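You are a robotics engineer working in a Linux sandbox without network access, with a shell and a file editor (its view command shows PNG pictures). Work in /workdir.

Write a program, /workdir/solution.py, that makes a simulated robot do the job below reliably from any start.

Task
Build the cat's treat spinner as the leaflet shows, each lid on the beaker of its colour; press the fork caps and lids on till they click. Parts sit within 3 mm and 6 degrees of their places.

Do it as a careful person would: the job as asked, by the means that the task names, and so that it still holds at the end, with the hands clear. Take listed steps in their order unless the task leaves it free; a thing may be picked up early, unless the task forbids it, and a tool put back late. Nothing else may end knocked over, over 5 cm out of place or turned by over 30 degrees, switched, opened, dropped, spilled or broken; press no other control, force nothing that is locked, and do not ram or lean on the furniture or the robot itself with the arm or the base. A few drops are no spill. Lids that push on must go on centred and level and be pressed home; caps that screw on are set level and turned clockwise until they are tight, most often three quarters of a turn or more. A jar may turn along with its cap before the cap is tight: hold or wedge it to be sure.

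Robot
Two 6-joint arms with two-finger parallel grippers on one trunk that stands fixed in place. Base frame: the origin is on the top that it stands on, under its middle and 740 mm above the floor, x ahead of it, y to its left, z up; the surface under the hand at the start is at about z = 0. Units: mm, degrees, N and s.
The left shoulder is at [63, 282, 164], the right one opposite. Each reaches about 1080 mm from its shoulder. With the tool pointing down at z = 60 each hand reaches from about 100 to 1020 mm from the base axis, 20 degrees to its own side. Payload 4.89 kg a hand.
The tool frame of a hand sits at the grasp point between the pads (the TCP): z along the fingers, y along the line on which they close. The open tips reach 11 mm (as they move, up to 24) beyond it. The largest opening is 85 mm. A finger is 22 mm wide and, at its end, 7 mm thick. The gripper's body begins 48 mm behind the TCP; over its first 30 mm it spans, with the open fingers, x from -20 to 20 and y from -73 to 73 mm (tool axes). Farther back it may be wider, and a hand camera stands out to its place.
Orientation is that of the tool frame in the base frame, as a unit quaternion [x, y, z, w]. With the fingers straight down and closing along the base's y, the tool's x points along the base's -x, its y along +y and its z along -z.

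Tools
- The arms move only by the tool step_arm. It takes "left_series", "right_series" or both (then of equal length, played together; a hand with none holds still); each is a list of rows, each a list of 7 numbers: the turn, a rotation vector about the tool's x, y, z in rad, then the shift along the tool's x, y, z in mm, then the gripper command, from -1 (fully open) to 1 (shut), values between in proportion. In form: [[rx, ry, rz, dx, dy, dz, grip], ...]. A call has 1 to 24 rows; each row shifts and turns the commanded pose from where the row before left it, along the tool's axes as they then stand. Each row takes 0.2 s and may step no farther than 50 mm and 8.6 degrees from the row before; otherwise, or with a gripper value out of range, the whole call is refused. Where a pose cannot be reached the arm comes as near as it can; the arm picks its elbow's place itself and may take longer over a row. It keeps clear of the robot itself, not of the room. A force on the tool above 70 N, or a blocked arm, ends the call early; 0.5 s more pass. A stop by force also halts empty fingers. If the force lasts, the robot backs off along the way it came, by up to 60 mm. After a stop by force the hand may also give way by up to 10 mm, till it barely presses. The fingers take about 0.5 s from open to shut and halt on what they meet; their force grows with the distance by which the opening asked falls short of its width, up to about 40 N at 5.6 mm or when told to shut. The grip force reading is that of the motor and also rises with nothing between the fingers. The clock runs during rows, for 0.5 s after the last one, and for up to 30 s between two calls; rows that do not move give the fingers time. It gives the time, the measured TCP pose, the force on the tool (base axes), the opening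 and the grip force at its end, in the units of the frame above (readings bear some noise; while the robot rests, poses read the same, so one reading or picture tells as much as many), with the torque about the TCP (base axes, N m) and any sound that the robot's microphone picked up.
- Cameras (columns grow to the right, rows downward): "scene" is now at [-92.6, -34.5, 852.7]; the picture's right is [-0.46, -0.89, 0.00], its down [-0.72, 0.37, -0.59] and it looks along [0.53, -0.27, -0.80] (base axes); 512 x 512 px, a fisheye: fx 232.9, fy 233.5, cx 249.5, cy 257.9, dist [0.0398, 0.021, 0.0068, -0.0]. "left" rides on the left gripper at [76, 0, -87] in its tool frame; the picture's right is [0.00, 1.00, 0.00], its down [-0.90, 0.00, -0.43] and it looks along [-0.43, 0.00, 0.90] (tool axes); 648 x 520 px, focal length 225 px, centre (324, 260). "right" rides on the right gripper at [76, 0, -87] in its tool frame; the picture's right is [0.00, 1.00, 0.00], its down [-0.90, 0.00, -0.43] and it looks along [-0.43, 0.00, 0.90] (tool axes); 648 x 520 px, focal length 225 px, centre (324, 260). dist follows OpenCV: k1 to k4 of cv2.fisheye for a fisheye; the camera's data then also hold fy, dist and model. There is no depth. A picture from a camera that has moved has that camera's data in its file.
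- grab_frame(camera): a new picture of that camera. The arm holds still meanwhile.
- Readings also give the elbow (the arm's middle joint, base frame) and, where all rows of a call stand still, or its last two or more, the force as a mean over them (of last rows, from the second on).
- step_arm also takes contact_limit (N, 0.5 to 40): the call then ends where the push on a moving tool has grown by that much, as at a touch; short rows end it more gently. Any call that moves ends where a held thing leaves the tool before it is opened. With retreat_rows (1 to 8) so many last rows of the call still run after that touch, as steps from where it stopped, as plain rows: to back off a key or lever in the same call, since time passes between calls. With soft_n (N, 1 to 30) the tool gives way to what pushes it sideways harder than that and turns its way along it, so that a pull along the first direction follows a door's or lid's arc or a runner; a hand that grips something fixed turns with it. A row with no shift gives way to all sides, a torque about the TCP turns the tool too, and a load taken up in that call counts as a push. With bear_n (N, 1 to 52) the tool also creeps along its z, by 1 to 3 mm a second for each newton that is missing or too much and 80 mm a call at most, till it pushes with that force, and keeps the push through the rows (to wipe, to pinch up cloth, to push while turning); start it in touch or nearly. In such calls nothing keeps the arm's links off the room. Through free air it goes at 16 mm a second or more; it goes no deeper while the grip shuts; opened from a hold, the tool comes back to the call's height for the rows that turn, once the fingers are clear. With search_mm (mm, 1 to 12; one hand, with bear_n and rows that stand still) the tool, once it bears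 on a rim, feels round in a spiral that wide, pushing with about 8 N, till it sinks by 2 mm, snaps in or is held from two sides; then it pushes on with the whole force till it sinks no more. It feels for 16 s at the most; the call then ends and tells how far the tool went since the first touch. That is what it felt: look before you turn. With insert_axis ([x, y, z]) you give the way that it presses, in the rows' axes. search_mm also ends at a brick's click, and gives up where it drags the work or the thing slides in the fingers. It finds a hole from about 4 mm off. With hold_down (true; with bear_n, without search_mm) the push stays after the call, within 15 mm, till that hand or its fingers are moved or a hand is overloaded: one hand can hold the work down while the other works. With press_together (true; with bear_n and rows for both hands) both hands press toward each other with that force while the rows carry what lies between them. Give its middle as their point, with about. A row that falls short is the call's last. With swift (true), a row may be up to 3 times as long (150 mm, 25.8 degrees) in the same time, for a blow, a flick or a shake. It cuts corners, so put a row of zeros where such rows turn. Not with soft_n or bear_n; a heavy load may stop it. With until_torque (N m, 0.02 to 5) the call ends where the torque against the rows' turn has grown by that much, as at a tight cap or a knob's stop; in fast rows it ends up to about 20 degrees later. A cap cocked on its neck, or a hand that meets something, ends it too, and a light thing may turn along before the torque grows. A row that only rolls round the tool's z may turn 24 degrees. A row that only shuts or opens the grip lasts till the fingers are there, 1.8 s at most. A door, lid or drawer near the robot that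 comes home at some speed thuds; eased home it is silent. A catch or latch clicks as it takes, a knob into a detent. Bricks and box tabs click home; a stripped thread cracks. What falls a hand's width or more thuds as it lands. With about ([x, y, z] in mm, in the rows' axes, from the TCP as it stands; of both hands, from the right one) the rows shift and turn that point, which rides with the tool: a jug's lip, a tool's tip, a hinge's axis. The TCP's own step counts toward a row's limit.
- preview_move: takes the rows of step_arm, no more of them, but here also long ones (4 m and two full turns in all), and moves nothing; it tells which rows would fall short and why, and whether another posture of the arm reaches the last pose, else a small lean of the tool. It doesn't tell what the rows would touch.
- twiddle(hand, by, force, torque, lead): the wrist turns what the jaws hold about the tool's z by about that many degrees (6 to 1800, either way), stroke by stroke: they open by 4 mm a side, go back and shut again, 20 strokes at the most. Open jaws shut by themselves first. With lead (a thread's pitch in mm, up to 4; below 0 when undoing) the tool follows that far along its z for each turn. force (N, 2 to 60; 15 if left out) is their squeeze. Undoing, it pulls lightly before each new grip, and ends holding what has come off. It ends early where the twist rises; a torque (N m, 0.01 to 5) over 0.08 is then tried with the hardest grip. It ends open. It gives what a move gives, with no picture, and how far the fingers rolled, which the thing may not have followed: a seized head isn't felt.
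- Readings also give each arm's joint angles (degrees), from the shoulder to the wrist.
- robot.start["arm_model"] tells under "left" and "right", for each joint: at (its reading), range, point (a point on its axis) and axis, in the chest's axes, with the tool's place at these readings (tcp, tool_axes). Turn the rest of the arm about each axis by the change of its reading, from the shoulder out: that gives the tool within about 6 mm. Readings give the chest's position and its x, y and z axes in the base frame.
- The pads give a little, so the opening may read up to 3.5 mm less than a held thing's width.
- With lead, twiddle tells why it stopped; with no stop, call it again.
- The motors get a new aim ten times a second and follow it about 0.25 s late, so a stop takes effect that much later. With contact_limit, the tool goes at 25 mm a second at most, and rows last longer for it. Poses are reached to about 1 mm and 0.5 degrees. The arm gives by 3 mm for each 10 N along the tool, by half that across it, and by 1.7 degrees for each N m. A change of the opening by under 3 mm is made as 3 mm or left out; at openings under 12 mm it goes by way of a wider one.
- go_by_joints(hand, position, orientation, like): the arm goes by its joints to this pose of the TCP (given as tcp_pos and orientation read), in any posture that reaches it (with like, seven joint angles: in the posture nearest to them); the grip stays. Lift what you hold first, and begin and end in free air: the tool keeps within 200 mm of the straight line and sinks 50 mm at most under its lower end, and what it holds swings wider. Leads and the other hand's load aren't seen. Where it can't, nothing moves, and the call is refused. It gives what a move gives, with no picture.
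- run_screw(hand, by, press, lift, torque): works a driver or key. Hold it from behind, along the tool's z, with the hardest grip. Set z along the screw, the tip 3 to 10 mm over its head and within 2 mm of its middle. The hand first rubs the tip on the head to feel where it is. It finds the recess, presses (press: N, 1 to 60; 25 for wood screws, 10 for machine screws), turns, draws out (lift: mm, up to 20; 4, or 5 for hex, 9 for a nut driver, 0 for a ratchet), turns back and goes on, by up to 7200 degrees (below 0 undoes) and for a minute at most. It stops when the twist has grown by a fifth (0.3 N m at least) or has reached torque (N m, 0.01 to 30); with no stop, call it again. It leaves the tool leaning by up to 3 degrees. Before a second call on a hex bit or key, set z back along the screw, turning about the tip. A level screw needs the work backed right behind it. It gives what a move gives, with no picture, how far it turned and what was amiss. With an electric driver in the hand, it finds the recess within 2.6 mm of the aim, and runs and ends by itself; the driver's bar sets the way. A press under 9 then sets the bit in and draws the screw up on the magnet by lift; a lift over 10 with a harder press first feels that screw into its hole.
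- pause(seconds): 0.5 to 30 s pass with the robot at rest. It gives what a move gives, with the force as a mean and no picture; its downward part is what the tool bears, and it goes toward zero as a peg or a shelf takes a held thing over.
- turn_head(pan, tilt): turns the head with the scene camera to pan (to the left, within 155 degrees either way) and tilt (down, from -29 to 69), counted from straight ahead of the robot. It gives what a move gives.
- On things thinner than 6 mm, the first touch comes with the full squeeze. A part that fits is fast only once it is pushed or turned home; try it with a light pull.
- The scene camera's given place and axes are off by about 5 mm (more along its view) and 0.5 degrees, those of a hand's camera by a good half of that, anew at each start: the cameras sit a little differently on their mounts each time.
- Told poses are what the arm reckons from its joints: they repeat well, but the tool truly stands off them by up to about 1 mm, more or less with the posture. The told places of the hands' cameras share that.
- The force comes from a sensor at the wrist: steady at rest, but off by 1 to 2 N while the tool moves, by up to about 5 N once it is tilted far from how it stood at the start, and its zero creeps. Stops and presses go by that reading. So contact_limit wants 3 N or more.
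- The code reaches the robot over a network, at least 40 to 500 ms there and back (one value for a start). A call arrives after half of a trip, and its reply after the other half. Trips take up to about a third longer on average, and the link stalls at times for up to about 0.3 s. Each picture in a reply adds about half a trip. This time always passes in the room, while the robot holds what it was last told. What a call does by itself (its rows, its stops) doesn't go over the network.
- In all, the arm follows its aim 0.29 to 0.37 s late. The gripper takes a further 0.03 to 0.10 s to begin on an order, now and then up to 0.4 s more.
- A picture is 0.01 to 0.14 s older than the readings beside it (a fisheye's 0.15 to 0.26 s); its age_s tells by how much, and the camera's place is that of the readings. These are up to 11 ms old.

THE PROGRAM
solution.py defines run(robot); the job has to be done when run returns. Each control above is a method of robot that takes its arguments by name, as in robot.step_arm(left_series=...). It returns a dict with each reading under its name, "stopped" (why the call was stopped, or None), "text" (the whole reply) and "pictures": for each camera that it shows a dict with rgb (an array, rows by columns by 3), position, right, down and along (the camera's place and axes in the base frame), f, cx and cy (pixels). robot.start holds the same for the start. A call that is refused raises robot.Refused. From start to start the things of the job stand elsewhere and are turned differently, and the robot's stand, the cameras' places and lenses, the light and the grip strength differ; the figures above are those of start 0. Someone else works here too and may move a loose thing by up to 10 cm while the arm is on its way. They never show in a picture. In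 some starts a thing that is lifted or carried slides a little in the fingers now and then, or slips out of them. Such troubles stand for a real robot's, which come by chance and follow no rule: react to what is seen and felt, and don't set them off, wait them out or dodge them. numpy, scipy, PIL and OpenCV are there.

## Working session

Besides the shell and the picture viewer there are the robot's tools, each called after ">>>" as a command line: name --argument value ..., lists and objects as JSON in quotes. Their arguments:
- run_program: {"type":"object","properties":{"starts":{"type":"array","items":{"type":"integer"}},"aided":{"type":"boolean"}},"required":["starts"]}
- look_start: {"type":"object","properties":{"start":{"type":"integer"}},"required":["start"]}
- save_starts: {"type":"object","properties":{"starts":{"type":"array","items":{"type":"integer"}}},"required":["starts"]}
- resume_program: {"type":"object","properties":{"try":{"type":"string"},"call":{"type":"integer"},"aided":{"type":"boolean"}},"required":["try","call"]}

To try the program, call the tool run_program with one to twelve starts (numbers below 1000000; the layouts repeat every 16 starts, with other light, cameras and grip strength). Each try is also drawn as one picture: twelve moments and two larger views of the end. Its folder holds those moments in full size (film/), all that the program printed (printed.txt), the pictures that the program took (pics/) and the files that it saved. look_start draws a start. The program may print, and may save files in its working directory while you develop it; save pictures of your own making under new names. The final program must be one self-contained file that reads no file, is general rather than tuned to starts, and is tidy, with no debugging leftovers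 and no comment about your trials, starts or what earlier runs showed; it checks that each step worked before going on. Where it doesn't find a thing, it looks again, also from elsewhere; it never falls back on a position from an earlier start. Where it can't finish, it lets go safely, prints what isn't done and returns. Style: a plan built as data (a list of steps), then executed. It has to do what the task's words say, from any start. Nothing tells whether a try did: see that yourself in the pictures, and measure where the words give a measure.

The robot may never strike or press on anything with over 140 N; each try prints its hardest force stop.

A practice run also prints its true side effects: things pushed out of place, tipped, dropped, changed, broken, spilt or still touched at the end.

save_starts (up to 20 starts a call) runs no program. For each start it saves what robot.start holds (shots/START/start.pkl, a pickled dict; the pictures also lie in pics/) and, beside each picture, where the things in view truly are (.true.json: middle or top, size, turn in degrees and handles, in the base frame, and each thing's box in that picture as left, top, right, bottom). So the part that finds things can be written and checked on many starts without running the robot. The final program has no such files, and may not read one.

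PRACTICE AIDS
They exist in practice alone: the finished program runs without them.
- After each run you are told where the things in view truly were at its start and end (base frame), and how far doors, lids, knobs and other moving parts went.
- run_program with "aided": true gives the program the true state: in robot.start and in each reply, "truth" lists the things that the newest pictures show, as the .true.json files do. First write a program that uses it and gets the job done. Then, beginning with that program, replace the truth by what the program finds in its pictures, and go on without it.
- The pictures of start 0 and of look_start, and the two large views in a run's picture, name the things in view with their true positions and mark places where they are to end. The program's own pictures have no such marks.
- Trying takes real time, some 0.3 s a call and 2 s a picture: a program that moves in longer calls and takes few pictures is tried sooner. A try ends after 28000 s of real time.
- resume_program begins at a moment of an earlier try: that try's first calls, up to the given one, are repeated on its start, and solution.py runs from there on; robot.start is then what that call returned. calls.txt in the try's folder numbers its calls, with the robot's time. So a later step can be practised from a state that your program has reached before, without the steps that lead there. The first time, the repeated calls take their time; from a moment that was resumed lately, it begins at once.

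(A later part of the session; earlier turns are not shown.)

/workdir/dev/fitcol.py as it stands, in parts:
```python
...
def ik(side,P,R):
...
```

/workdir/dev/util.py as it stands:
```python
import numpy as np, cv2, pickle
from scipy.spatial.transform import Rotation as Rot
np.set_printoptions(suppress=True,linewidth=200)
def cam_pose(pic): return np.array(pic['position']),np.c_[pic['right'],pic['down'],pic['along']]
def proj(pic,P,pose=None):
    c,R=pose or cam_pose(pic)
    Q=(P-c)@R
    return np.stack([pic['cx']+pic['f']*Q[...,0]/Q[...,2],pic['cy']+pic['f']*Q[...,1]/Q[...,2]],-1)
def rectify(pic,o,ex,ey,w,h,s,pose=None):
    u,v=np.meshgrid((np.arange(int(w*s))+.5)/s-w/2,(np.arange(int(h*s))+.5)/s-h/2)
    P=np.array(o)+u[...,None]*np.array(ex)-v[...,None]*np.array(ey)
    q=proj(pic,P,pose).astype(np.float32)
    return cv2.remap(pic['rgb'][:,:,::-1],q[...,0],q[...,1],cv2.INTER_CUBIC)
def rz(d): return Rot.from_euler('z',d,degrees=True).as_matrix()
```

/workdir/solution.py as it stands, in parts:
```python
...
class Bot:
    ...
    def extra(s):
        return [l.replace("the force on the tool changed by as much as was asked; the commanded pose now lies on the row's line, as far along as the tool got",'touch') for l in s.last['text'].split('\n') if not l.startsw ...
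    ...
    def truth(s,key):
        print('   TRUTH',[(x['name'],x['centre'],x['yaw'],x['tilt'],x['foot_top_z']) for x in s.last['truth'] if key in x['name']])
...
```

View /workdir/view/a.png

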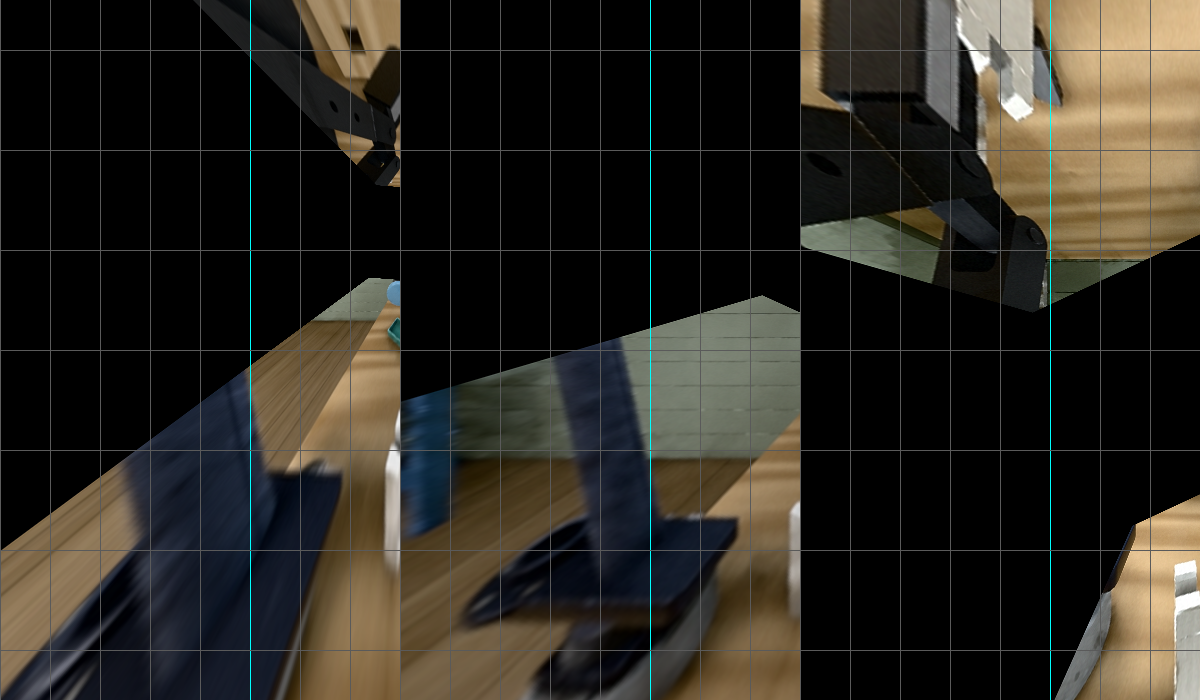

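```bash
cd /workdir; cat > dev/fitcol2.py <<'EOF'
import sys; sys.path.insert(0,'dev')
from util import *
from fitcol import ik
from scipy.optimize import least_squares
rows=[r for r in pickle.load(open('dev/bound.pkl','rb'))]
_,last=pickle.load(open('runs/008_start0/probe.pkl','rb'))
lp,lR=np.array(last['left_tcp_pos']),Rot.from_quat(last['left_orientation']).as_matrix()
def spheres(c,n=9):
    return np.vstack([np.c_[a+np.linspace(0,1,max(2,int(np.linalg.norm(b-a)/12)))[:,None]*(b-a),np.full(max(2,int(np.linalg.norm(b-a)/12)),r)] for a,b,r in c])
def dist(S,cap):
    a,b,r=cap; v=b-a; t=np.clip((S[:,:3]-a)@v/max(v@v,1e-9),0,1)
    return (np.linalg.norm(S[:,:3]-a-t[:,None]*v,axis=1)-S[:,3]-r).min()
def hand(p,R,w,v):
    T=lambda *v:p+R@np.array(v,float)
    return [(T(0,0,-150),T(0,0,-100),38),(T(v['cx'],-v['cy'],v['cz']),T(v['cx'],v['cy'],v['cz']),v['cr']),(T(0,-v['ky'],v['kz']),T(0,v['ky'],v['kz']),v['kr']),(T(0,w/2+8,-40),T(0,w/2+8,14-w/10),12),(T(0,-w/2-8,-40),T(0,-w/2-8,14-w/10),12)]
V=dict(cx=76,cy=10,cz=-95,cr=20,ky=50,kz=-70,kr=20,mx0=0,mx1=-165,mr=30,fx=0,fz=80,fr=55,base=75,sh=60,hous=60,upper=50,wm=0,om=0,w1m=0)
pre=[(k,w,p,R,ik(-1,p,R)[1]) for k,w,p,R,*_ in rows]
lc=ik(1,lp,lR)[1]
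def ev(x,full=False):
    v=dict(zip(V,x)); out=[]
    for k,w,p,R,c in pre:
        H=spheres(hand(p,R,w,v)); Wr=spheres([c[k] for k in('w1','w2','w3')]); A=spheres([c[k] for k in('upper','elbow','fore')])
        ALL=np.vstack([H,Wr,A]); d={}
        d['mast']=dist(ALL,(np.array([v['mx0'],0,0]),np.array([v['mx1'],0,860]),v['mr']))
        d['foot']=dist(ALL,(np.array([v['fx'],0,0]),np.array([v['fx'],0,v['fz']]),v['fr']))
        for n in('base','sh','hous','upper'):
            d['H'+n]=dist(H,c[n][:2]+(v[n],)); d['W'+n]=dist(Wr,c[n][:2]+(v[n],))-v['wm']
        d['other']=min([dist(ALL,cc[:2]+(v.get(n,cc[2]+v['om']),)) for n,cc in lc.items()]+[dist(ALL,cc)-v['om'] for cc in hand(lp,lR,85,v)])
        n=min(d,key=d.get); out.append((n,d[n]))
    if full: return out
    return np.r_[[o[1] for o in out],(x-np.array(list(V.values())))*.15]
r=least_squares(ev,np.array(list(V.values()),float)+1,loss='soft_l1',f_scale=3,max_nfev=15,diff_step=None)
print({k:round(float(a)) for k,a in zip(V,r.x)})
import collections
g=collections.defaultdict(list)
for n,d in ev(r.x,True): g[n].append(int(round(d)))
for k,v in g.items(): print(k,sorted(v))
EOF
time python3 dev/fitcol2.py
```

```text
{'cx': 90, 'cy': 7, 'cz': -90, 'cr': 4, 'ky': 55, 'kz': -42, 'kr': 21, 'mx0': 10, 'mx1': -208, 'mr': 36, 'fx': -12, 'fz': 65, 'fr': 51, 'base': 94, 'sh': 81, 'hous': 84, 'upper': 61, 'wm': 17, 'om': 4, 'w1m': 0}
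Hhous [-16, -13, -11, -11, -10, -9, -9, -8, -7, -7, -7, -7, -6, -6, -6, -5, -4, -4, -4, -4, -4, -3, -3, -3, -2, -2, -2, -2, -2, -1, 0, 0, 0, 0, 0, 0, 0, 0, 0, 0, 0, 0, 0, 0, 0, 1, 1, 1, 1, 2, 2, 3, 3, 3, 3, 4, 4, 5, 5, 5, 5, 5, 5, 6, 6, 6, 6, 6, 7, 7, 7, 9, 13, 23]
Wsh [-1, -1, -1, -1, -1, -1, -1, -1, -1, -1, -1, -1, -1, -1, -1, -1, -1, -1, 0, 0, 0, 0, 0, 0, 0, 0, 1, 1, 1, 1, 1, 1, 1, 1, 1, 1, 1, 1, 1, 1, 1, 1, 1, 1, 2, 2, 2, 3]
mast [-16, -11, -10, -9, -8, -8, -8, -8, -7, -7, -7, -7, -6, -6, -6, -5, -5, -5, -5, -4, -4, -4, -4, -4, -3, -3, -3, -3, -3, -2, -2, -2, -2, -2, -2, -1, -1, -1, -1, -1, -1, -1, -1, 0, 0, 0, 0, 0, 0, 0, 0, 0, 0, 0, 1, 1, 1, 1, 1, 1, 1, 1, 1, 1, 2, 2, 2, 2, 2, 2, 2, 2, 2, 3, 3, 3, 4, 4, 4, 5, 5, 7, 8, 8, 10, 11, 12, 13, 13, 13, 16, 16, 16, 17, 18, 18, 19, 19]
Hbase [-14, -5, -2, 4, 17]
Whous [-4, -1, -1, -1, -1, 0, 0, 1, 1, 1, 1, 2, 2]
Hsh [0, 4]
Hupper [-5]
foot [-9, -5, -5, -5, -4, -4, -3, -3, -2, -2, -2, -2, -1, -1, 0, 0, 1, 1, 1, 1, 4, 4, 6, 7, 7, 8, 10, 11, 12]
other [-21, -14, -11, -9, -8, -8, -7, -6, -5, -4, -4, -4, -3, -3, -3, -2, -2, -2, -1, -1, 0, 0, 0, 0, 0, 1, 1, 2, 2, 2, 2, 3, 4, 4, 4, 5, 5, 7, 8, 8, 8, 8, 11, 14, 17, 20, 32, 34]
real	1m24.377s
user	1m24.106s
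sys	0m0.131s
```

```bash
cd /workdir
mkdir -p dev/src; cat > dev/build.py <<'EOF'
import sys,glob
parts=[open(f).read().rstrip('\n') for f in sorted(glob.glob('/workdir/dev/src/*.py'))]
open('/workdir/dev/lib.py','w').write('\n\n\n'.join(parts)+'\n')
parts+=[open(f).read().rstrip('\n') for f in sys.argv[1:]]
open('/workdir/solution.py','w').write('\n\n\n'.join(parts)+'\n')
EOF
cat > dev/src/00_head.py <<'EOF'
"""Build the cat's treat spinner: trough, uprights, beakers, fork caps and lids go onto its base.

Lengths are in mm, angles in degrees, and poses are 4 x 4 matrices in the robot's base frame.
"""
import itertools
from collections import namedtuple

import cv2
import numpy as np
from scipy.ndimage import map_coordinates
from scipy.spatial.transform import Rotation

HANDS = ("left", "right")
OTHER = {"left": "right", "right": "left"}


class Trouble(Exception):
    """A step did not go as planned."""
EOF
cat > dev/src/10_geometry.py <<'EOF'
# ---------------------------------------------------------------- geometry

UP = np.array([0.0, 0.0, 1.0])


def frame(rotation, position):
    pose = np.eye(4)
    pose[:3, :3], pose[:3, 3] = rotation, position
    return pose


def shift(x=0.0, y=0.0, z=0.0):
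    return frame(np.eye(3), (x, y, z))


def turn(axis, degrees):
    return frame(Rotation.from_euler(axis, degrees, degrees=True).as_matrix(), 0.0)


def flat(x, y, yaw, z=0.0):
    return shift(x, y, z) @ turn("z", yaw)


def twist(vector):
    """The pose given by a shift and a rotation vector in degrees."""
    return frame(Rotation.from_rotvec(np.radians(vector[3:6])).as_matrix(), vector[:3])


def untwist(pose):
    return np.r_[pose[:3, 3], Rotation.from_matrix(pose[:3, :3]).as_rotvec(degrees=True)]


def inverse(pose):
    return frame(pose[:3, :3].T, -pose[:3, :3].T @ pose[:3, 3])


def apply(pose, points):
    """Points through one pose, or through each of a stack of poses."""
    points = np.asarray(points, float)
    moved = points @ np.swapaxes(pose[..., :3, :3], -1, -2)
    return moved + (pose[..., None, :3, 3] if points.ndim > 1 else pose[..., :3, 3])


def blend(first, last, share):
    """The pose that lies this share of the way from one pose to another."""
    return first @ twist(share * untwist(inverse(first) @ last))


def yaw_of(pose):
    return np.degrees(np.arctan2(pose[1, 0], pose[0, 0]))


def angle_between(a, b):
    return np.degrees(np.arccos(np.clip(unit(a) @ unit(b), -1, 1)))


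def unit(vectors):
    return vectors / np.maximum(np.linalg.norm(vectors, axis=-1, keepdims=True), 1e-9)


def dot(a, b):
    return (a * b).sum(-1)


DOWN = turn("y", 180)


def tool_pose(x, y, z, yaw=0.0, pitch=0.0):
    """Fingers down; the camera trails along the yaw, and the pitch swings the tips forward."""
    return flat(x, y, yaw, z) @ turn("y", -pitch) @ DOWN


Block = namedtuple("Block", "pose half rounding")


def block_distance(points, block):
    """Signed distance to a box whose upright edges are rounded."""
    local = np.abs((points - block.pose[:3, 3]) @ block.pose[:3, :3]) - block.half
    side = local[..., :2] + block.rounding
    across = (np.linalg.norm(np.maximum(side, 0), axis=-1) + np.minimum(side.max(-1), 0)
              - block.rounding)
    along = local[..., 2]
    outside = np.hypot(np.maximum(across, 0), np.maximum(along, 0))
    return outside + np.minimum(np.maximum(across, along), 0)


def segment_distance(points, start, end):
    span = end - start
    share = np.clip(dot(points - start, span) / np.maximum(dot(span, span), 1e-9), 0, 1)
    return np.linalg.norm(points - start - share[..., None] * span, axis=-1)
EOF
cat > dev/src/20_arm.py <<'EOF'
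# ---------------------------------------------------------------- the robot's shape

MIRROR = {"left": np.array([1.0, -1.0, 1.0]), "right": np.ones(3)}
SHOULDER = np.array([60.0, -420.0, 164.0])
UPPER_ARM, FOREARM, WRIST_SIDEWAYS, WRIST_FORWARD, WRIST_TO_TCP = 425.0, 392.0, 134.0, 100.0, 242.0
JOINT_LOW = np.radians([-150, -88, 14, -60, 20, -168])
JOINT_HIGH = np.radians([150, 100, 160, 265, 160, 168])
LINK_RADIUS = dict(foot=75, column=60, housing=60, upper=50, elbow=55, forearm=38,
                   wrist1=40, wrist2=40, wrist3=40)
LINK_BALLS = dict(housing=5, upper=9, elbow=4, forearm=10, wrist1=4, wrist2=4, wrist3=3)
# The room that the robot keeps between an arm's hand or wrist and the links nearer its foot.
HAND_MARGIN = dict(foot=22, column=26, housing=28, upper=18, forearm=12)
WRIST_MARGIN = dict(column=42, housing=44, upper=42)
ARM_MARGIN = 38
MAST = [(np.array([10.0, 0, 0]), np.array([-208.0, 0, 860]), 44.0),
        (np.array([-12.0, 0, 0]), np.array([-12.0, 0, 65]), 58.0)]
FULL_OPENING = 85.0
PAD_HALF = 11.0


def tip_reach(opening):
    """How far the finger tips stand beyond the TCP."""
    return np.sqrt(57.0 ** 2 - (opening / 2 - 6.0) ** 2) - 33.0


def hand_balls(opening):
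    """The gripper and its camera as rows of x, y, z and radius in the tool frame."""
    tip, half = tip_reach(opening), opening / 2
    balls = [(0, 0, z, 42) for z in (-100, -125, -150)] + [(78, 0, -95, 25), (50, 0, -112, 25)]
    balls += [(0, y, -68, 22) for y in (-52, -26, 0, 26, 52)]
    for side in (-1, 1):
        balls += [(x, side * (half + 3.5), tip - 3.5, 3.5) for x in (-8, 0, 8)]
        balls += [(x, side * (half + 5), tip - 13, 5.5) for x in (-6, 6)]
        balls += [(x, side * (half + 9), tip - 26, 9) for x in (-4, 4)]
        balls += [(x, side * (half + 13), tip - 46, 14) for x in (-5, 5)]
        balls += [(0, side * 36, -90, 27)]
    return np.array(balls, float)


def joints_for(hand, poses):
    """The elbow-up joint angles (rad) for a stack of tool poses; NaN where there are none."""
    poses, mirror = np.asarray(poses), MIRROR[hand]
    x, z = poses[:, :3, 0] * mirror, poses[:, :3, 2] * mirror
    wrist = poses[:, :3, 3] * mirror - SHOULDER - WRIST_TO_TCP * z
    with np.errstate(invalid="ignore"):
        pan = (np.arctan2(wrist[:, 1], wrist[:, 0])
               - np.arcsin(WRIST_SIDEWAYS / np.hypot(wrist[:, 0], wrist[:, 1])))
        ahead = np.c_[np.cos(pan), np.sin(pan), 0 * pan]
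        inward = np.cross(UP, ahead)
        axis = unit(np.cross(z, inward))
        joint = wrist - WRIST_FORWARD * axis
        out, high = dot(joint, ahead), joint[:, 2]
        elbow = np.arccos((out ** 2 + high ** 2 - UPPER_ARM ** 2 - FOREARM ** 2)
                          / (2 * UPPER_ARM * FOREARM))
        lift = np.arctan2(out, high) - np.arctan2(FOREARM * np.sin(elbow),
                                                  UPPER_ARM + FOREARM * np.cos(elbow))
        nod = lift + elbow - np.arctan2(-axis[:, 2], dot(axis, ahead))
        swing = np.arccos(dot(z, inward))
        roll = np.arctan2(dot(np.cross(-axis, x), z), dot(-axis, x))
    return np.c_[pan, lift, elbow, nod, swing, roll]


def skeleton(hand, joints):
    """For a stack of joint angles: the tool poses, and the two ends of each link."""
    pan, lift, elbow, nod, swing, roll = np.asarray(joints).T[..., None]
    ahead = np.c_[np.cos(pan), np.sin(pan), 0 * pan]
    inward, up = np.cross(UP, ahead), UP + 0 * pan
    bend = UPPER_ARM * (np.sin(lift) * ahead + np.cos(lift) * up)
    end = bend + FOREARM * (np.sin(lift + elbow) * ahead + np.cos(lift + elbow) * up)
    axis = np.cos(lift + elbow - nod) * ahead - np.sin(lift + elbow - nod) * up
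    z = np.cos(swing) * inward + np.sin(swing) * np.cross(inward, axis)
    x = -np.cos(roll) * axis - np.sin(roll) * np.cross(z, axis)
    side = end + WRIST_SIDEWAYS * inward
    wrist = side + WRIST_FORWARD * axis
    links = dict(foot=(-164 * up, -130 * up), column=(-100 * up, 20 * up),
                 housing=(38 * inward, 158 * inward), upper=(138 * inward, 138 * inward + bend),
                 elbow=(bend + 27 * inward, bend + 147 * inward),
                 forearm=(bend + 7 * inward, end + 7 * inward), wrist1=(end - 6 * inward, side),
                 wrist2=(side - 10 * axis, wrist + 10 * axis), wrist3=(wrist - 20 * z, wrist + 60 * z))
    mirror = MIRROR[hand]
    poses = np.tile(np.eye(4), (len(pan), 1, 1))
    poses[:, :3, 0], poses[:, :3, 2] = x * mirror, z * mirror
    poses[:, :3, 1] = np.cross(z * mirror, x * mirror)
    poses[:, :3, 3] = (wrist + WRIST_TO_TCP * z + SHOULDER) * mirror
    return poses, {name: [(p + SHOULDER) * mirror for p in ends] for name, ends in links.items()}


def link_balls(links, names):
    """Centres and radii of balls that fill the named links."""
    centres = [links[n][0] + share * (links[n][1] - links[n][0])
               for n in names for share in np.linspace(0, 1, LINK_BALLS[n])]
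    radii = [LINK_RADIUS[n] for n in names for _ in range(LINK_BALLS[n])]
    return np.stack(centres, 1), np.array(radii, float)


def arm_capsules(hand, pose, opening):
    """One arm with its hand, as (start, end, radius) capsules."""
    links = skeleton(hand, joints_for(hand, [pose]))[1]
    capsules = [(a[0], b[0], LINK_RADIUS[name]) for name, (a, b) in links.items()]
    half = opening / 2 + 10
    parts = [((0, 0, -150), (0, 0, -100), 42), ((0, -52, -68), (0, 52, -68), 24),
             ((50, 0, -112), (78, 0, -95), 25)]
    parts += [((0, y, -45), (0, y, 10), 16) for y in (-half, half)]
    return capsules + [(apply(pose, a), apply(pose, b), radius) for a, b, radius in parts]


class Space:
    """What one arm has to keep clear of, given its opening and the load in its fingers."""

    def __init__(self, hand, opening, blocks, capsules, load=None):
        self.hand, self.blocks, self.capsules = hand, blocks, capsules
        self.balls = hand_balls(opening)
        self.load = np.zeros((0, 4)) if load is None else load

    def clearance(self, joints):
        """For each posture: the room left to the robot itself, and to the things round it."""
        joints = np.atleast_2d(joints)
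        allowed = ((joints > JOINT_LOW) & (joints < JOINT_HIGH)).all(1)
        own, things = np.full((2, len(joints)), -99.0)
        if not allowed.any():
            return own, things
        poses, links = skeleton(self.hand, joints[allowed])
        carried = np.vstack([self.balls, self.load])
        tool = apply(poses, carried[:, :3]), carried[:, 3]
        wrist = link_balls(links, ("wrist1", "wrist2", "wrist3"))
        arm = link_balls(links, ("housing", "upper", "elbow", "forearm"))
        centres = np.concatenate([tool[0], wrist[0], arm[0]], 1)
        radii = np.concatenate([tool[1], wrist[1], arm[1]])
        gaps = [segment_distance(centres, a, b) - radii - r for a, b, r in self.capsules]
        for (points, sizes), margins in ((tool, HAND_MARGIN), (wrist, WRIST_MARGIN)):
            gaps += [segment_distance(points, links[n][0][:, None], links[n][1][:, None])
                     - sizes - LINK_RADIUS[n] - margin for n, margin in margins.items()]
        own[allowed] = np.concatenate(gaps, 1).min(1)
        gaps = [centres[..., 2] - radii] + [block_distance(centres, b) - radii for b in self.blocks]
        things[allowed] = np.concatenate(gaps, 1).min(1)
        return own, things

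    def room(self, poses, margin=0.0):
        """For each tool pose: by how much it is clear, keeping this margin to things."""
        own, things = self.clearance(joints_for(self.hand, poses))
        return np.minimum(own, things - margin)

    def route(self, first, last, margin=18.0):
        """Tool poses along a clear way between two poses, straight in the joints; or None."""
        start, goal = joints_for(self.hand, [first, last])
        own, things = self.clearance([start, goal])
        if min(own[1], things[1]) < 0:
            return None
        least = min(own[0] - 1, 0)
        margins = np.minimum(things - 1, margin)

        def line(a, b):
            count = int(np.ceil(np.abs((b - a) * [4, 4, 3, 2, 2, 1]).max() / 0.1)) + 1
            return np.linspace(a, b, count + 1)

        def clear(a, b):
            joints = line(a, b)
            tcp = skeleton(self.hand, joints)[0][:, :3, 3]
            away = [np.linalg.norm(tcp - end[:3, 3], axis=1) for end in (first, last)]
            wanted = np.minimum(margin, np.minimum(margins[0] + 0.1 * away[0],
                                                   margins[1] + 0.1 * away[1]))
            gaps = self.clearance(joints)
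            return (gaps[0] >= least).all() and (gaps[1] >= wanted).all()

        stops = self._stops(first, last, start, goal, margin)
        for way in self._ways(start, goal, stops, clear):
            joints = np.vstack([line(a, b)[1:] for a, b in zip(way, way[1:])])
            return list(skeleton(self.hand, joints)[0][:-1]) + [last]
        return None

    def _stops(self, first, last, start, goal, margin):
        """Clear postures through which a way may lead, the shortest detours first."""
        rng = np.random.default_rng(0)
        poses = [shift(z=rise) @ end for end in (first, last) for rise in (30, 70, 120, 180)]
        for _ in range(160):
            place = first[:3, 3] + rng.random() * (last - first)[:3, 3] + rng.normal(0, 120, 3)
            poses.append(tool_pose(place[0], place[1], rng.uniform(260, 450)))
        stops = joints_for(self.hand, poses)
        stops[8:, 5] = start[5] + rng.uniform(-0.1, 1.1, len(stops) - 8) * (goal[5] - start[5])
        own, things = self.clearance(stops)
        stops = stops[(own > 0) & (things > margin)]
        weights = np.array([4, 4, 3, 2, 2, 1])
        detour = sum(np.linalg.norm((stops - end) * weights, axis=1) for end in (start, goal))
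        return stops[np.argsort(detour)][:50]

    @staticmethod
    def _ways(start, goal, stops, clear):
        """Clear ways through no, one or two stops."""
        if clear(start, goal):
            yield [start, goal]
        after_start, before_goal = [], []
        for stop in stops:
            leaves, arrives = clear(start, stop), clear(stop, goal)
            if leaves and arrives:
                yield [start, stop, goal]
            after_start += [stop] * int(leaves)
            before_goal += [stop] * int(arrives)
        for a, b in itertools.product(after_start[:12], before_goal[:12]):
            if clear(a, b):
                yield [start, a, b, goal]
EOF
cat > dev/src/50_rig.py <<'EOF'
# ---------------------------------------------------------------- moving the arms

ROW_MM, ROW_DEGREES, CALL_ROWS = 48.0, 8.3, 24


class Rig:
    """The robot, with what was last asked of each arm and what it last read."""

    def __init__(self, robot):
        self.robot, self.reply = robot, robot.start
        self.asked = {hand: self.pose(hand) for hand in HANDS}
        self.opening = {hand: FULL_OPENING for hand in HANDS}

    def pose(self, hand):
        rotation = Rotation.from_quat(self.reply[hand + "_orientation"]).as_matrix()
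        return frame(rotation, self.reply[hand + "_tcp_pos"])

    def width(self, hand):
        return self.reply[hand + "_grip_width"]

    def rows(self, hand, poses):
        grip = float(np.clip(1 - 2 * self.opening[hand] / FULL_OPENING, -1, 1))
        steps = [untwist(inverse(a) @ b) for a, b in zip([self.asked[hand]] + poses, poses)]
        return [np.radians(s[3:]).tolist() + s[:3].tolist() + [grip] for s in steps]

    def step(self, hand, poses, **options):
        """One call of step_arm; True if it ran to its end."""
        self.reply = self.robot.step_arm(**{hand + "_series": self.rows(hand, poses)}, **options)
        whole = not (self.reply["stopped"] or "out of reach" in self.reply["text"])
        free = whole and "bear_n" not in options
        self.asked[hand] = blend(poses[-1], self.pose(hand), 0.2) if free else self.pose(hand)
        return whole

    def follow(self, hand, way, pace=ROW_MM, **options):
        """Move through these poses in rows of at most pace mm; True if the hand got there."""
        poses = self._paced([self.asked[hand]] + list(way), pace)
        return all(self.step(hand, poses[i:i + CALL_ROWS], **options)
                   for i in range(0, len(poses), CALL_ROWS))

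    @staticmethod
    def _paced(way, pace):
        steps = np.array([untwist(inverse(a) @ b) for a, b in zip(way, way[1:])])
        cost = np.maximum(np.linalg.norm(steps[:, :3], axis=1) / pace,
                          np.linalg.norm(steps[:, 3:], axis=1) / ROW_DEGREES) + 1e-6
        marks = np.linspace(0, cost.sum(), int(np.ceil(cost.sum())) + 1)[1:-1]
        places = np.interp(marks, np.r_[0, np.cumsum(cost)], np.arange(len(way)))
        return [blend(way[int(p)], way[int(p) + 1], p % 1) for p in places] + [way[-1]]

    def reachable(self, hand, way):
        """Whether the robot itself finds this way within its reach."""
        way = list(way)
        way = way[::-1][::int(np.ceil(len(way) / CALL_ROWS))][::-1]
        reply = self.robot.preview_move(**{hand + "_series": self.rows(hand, way)})
        return "fall short" not in reply["text"]

    def grip(self, hand, opening):
        self.opening[hand] = float(np.clip(opening, 0, FULL_OPENING))
        self.step(hand, [self.asked[hand]])
        return self.width(hand)

    def picture(self, camera):
        return self.robot.grab_frame(camera=camera)["pictures"][camera]
EOF
cat > dev/x_survey.py <<'EOF'
import pickle,time
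def run(robot):
    rig=Rig(robot); log=[]; truth={}
    def note(r):
        for t in r.get('truth',[]):
            if not any(t['name']==k[0] and abs(t['centre'][0]-k[1])+abs(t['centre'][1]-k[2])<6 for k in truth): truth[(t['name'],*t['centre'])]=t
    def shot(c,name):
        r=robot.grab_frame(camera=c); note(r)
        log.append(dict(cam=c,name=name,pic=r['pictures'][c],poses={h:rig.pose(h) for h in HANDS},opening=dict(rig.opening)))
    blocks=[Block(shift(600,0,0),np.array([200,900,275.]),0)]
    def go(h,T):
        caps=MAST+[(a,b,r+ARM_MARGIN) for a,b,r in arm_capsules(OTHER[h],rig.pose(OTHER[h]),85)]
        t=time.time(); way=Space(h,85,blocks,caps).route(rig.asked[h],T)
        if way is None: print('no way',h,T[:3,3]); return False
        if not rig.follow(h,way): print('FAIL',h,T[:3,3],rig.reply['text'][:300]); return False
        return True
    note(robot.start); t0=time.time()
    for h in HANDS:
        T=rig.asked[h].copy(); T[2,3]=380; rig.follow(h,[T])
    park={h:tool_pose(420,286*-MIRROR[h][1],400) for h in HANDS}
    for h in sorted(HANDS,key=lambda h:-abs(rig.pose(h)[1,3])): go(h,park[h])
    robot.turn_head(pan=0,tilt=69); shot('scene','park')
    for h in HANDS:
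        s=-MIRROR[h][1]
        for x,y,z,yaw,pitch in [(480,286,330,0,-10),(300,286,330,0,-25),(280,60,330,0,-20),(480,20,330,0,-10)]:
            if go(h,tool_pose(x,y*s,z,yaw*s,pitch)): shot(h,'survey')
        if h=='right': shot('scene','mid')
        B=[t for t in truth.values() if 'base' in t['name']][0]; B=flat(*B['centre'][:2],B['yaw'])
        for roll,dx,z in [(-120,-40,290),(-40,40,290),(40,-40,290),(120,40,290)]:
            c=apply(B,[dx,10,0]); q=joints_for(h,[tool_pose(c[0],c[1],z)])[0]; q[5]=np.radians(roll)
            T=skeleton(h,[q])[0][0]; T=T@shift(-60,0,0)
            if go(h,T): shot(h,'cal')
        go(h,park[h])
    print('real',time.time()-t0,len(truth))
    pickle.dump((log,list(truth.values())),open('log.pkl','wb'))
EOF
python3 dev/build.py dev/x_survey.py; python3 -c "
import sys; sys.path.insert(0,'dev')
from lib import *
import time
np.set_printoptions(suppress=True,precision=2)
for h in HANDS:
    T=tool_pose(400,-100,200,30,20); q=joints_for(h,[T]); print(np.degrees(q),abs(skeleton(h,q)[0][0]-T).max())
S=Space('right',85,[],MAST); t=time.time(); w=S.route(tool_pose(400,-100,200,30,20),tool_pose(200,-600,200,-130,0)); print(len(w),time.time()-t)
"
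```

```text
[[ 52.02  19.58  91.68 114.14 109.8   81.51]] 1.1368683772161603e-13
[[ 25.81 -10.09 128.94 138.8   88.57  -3.94]] 2.842170943040401e-14
81 0.01871037483215332
```

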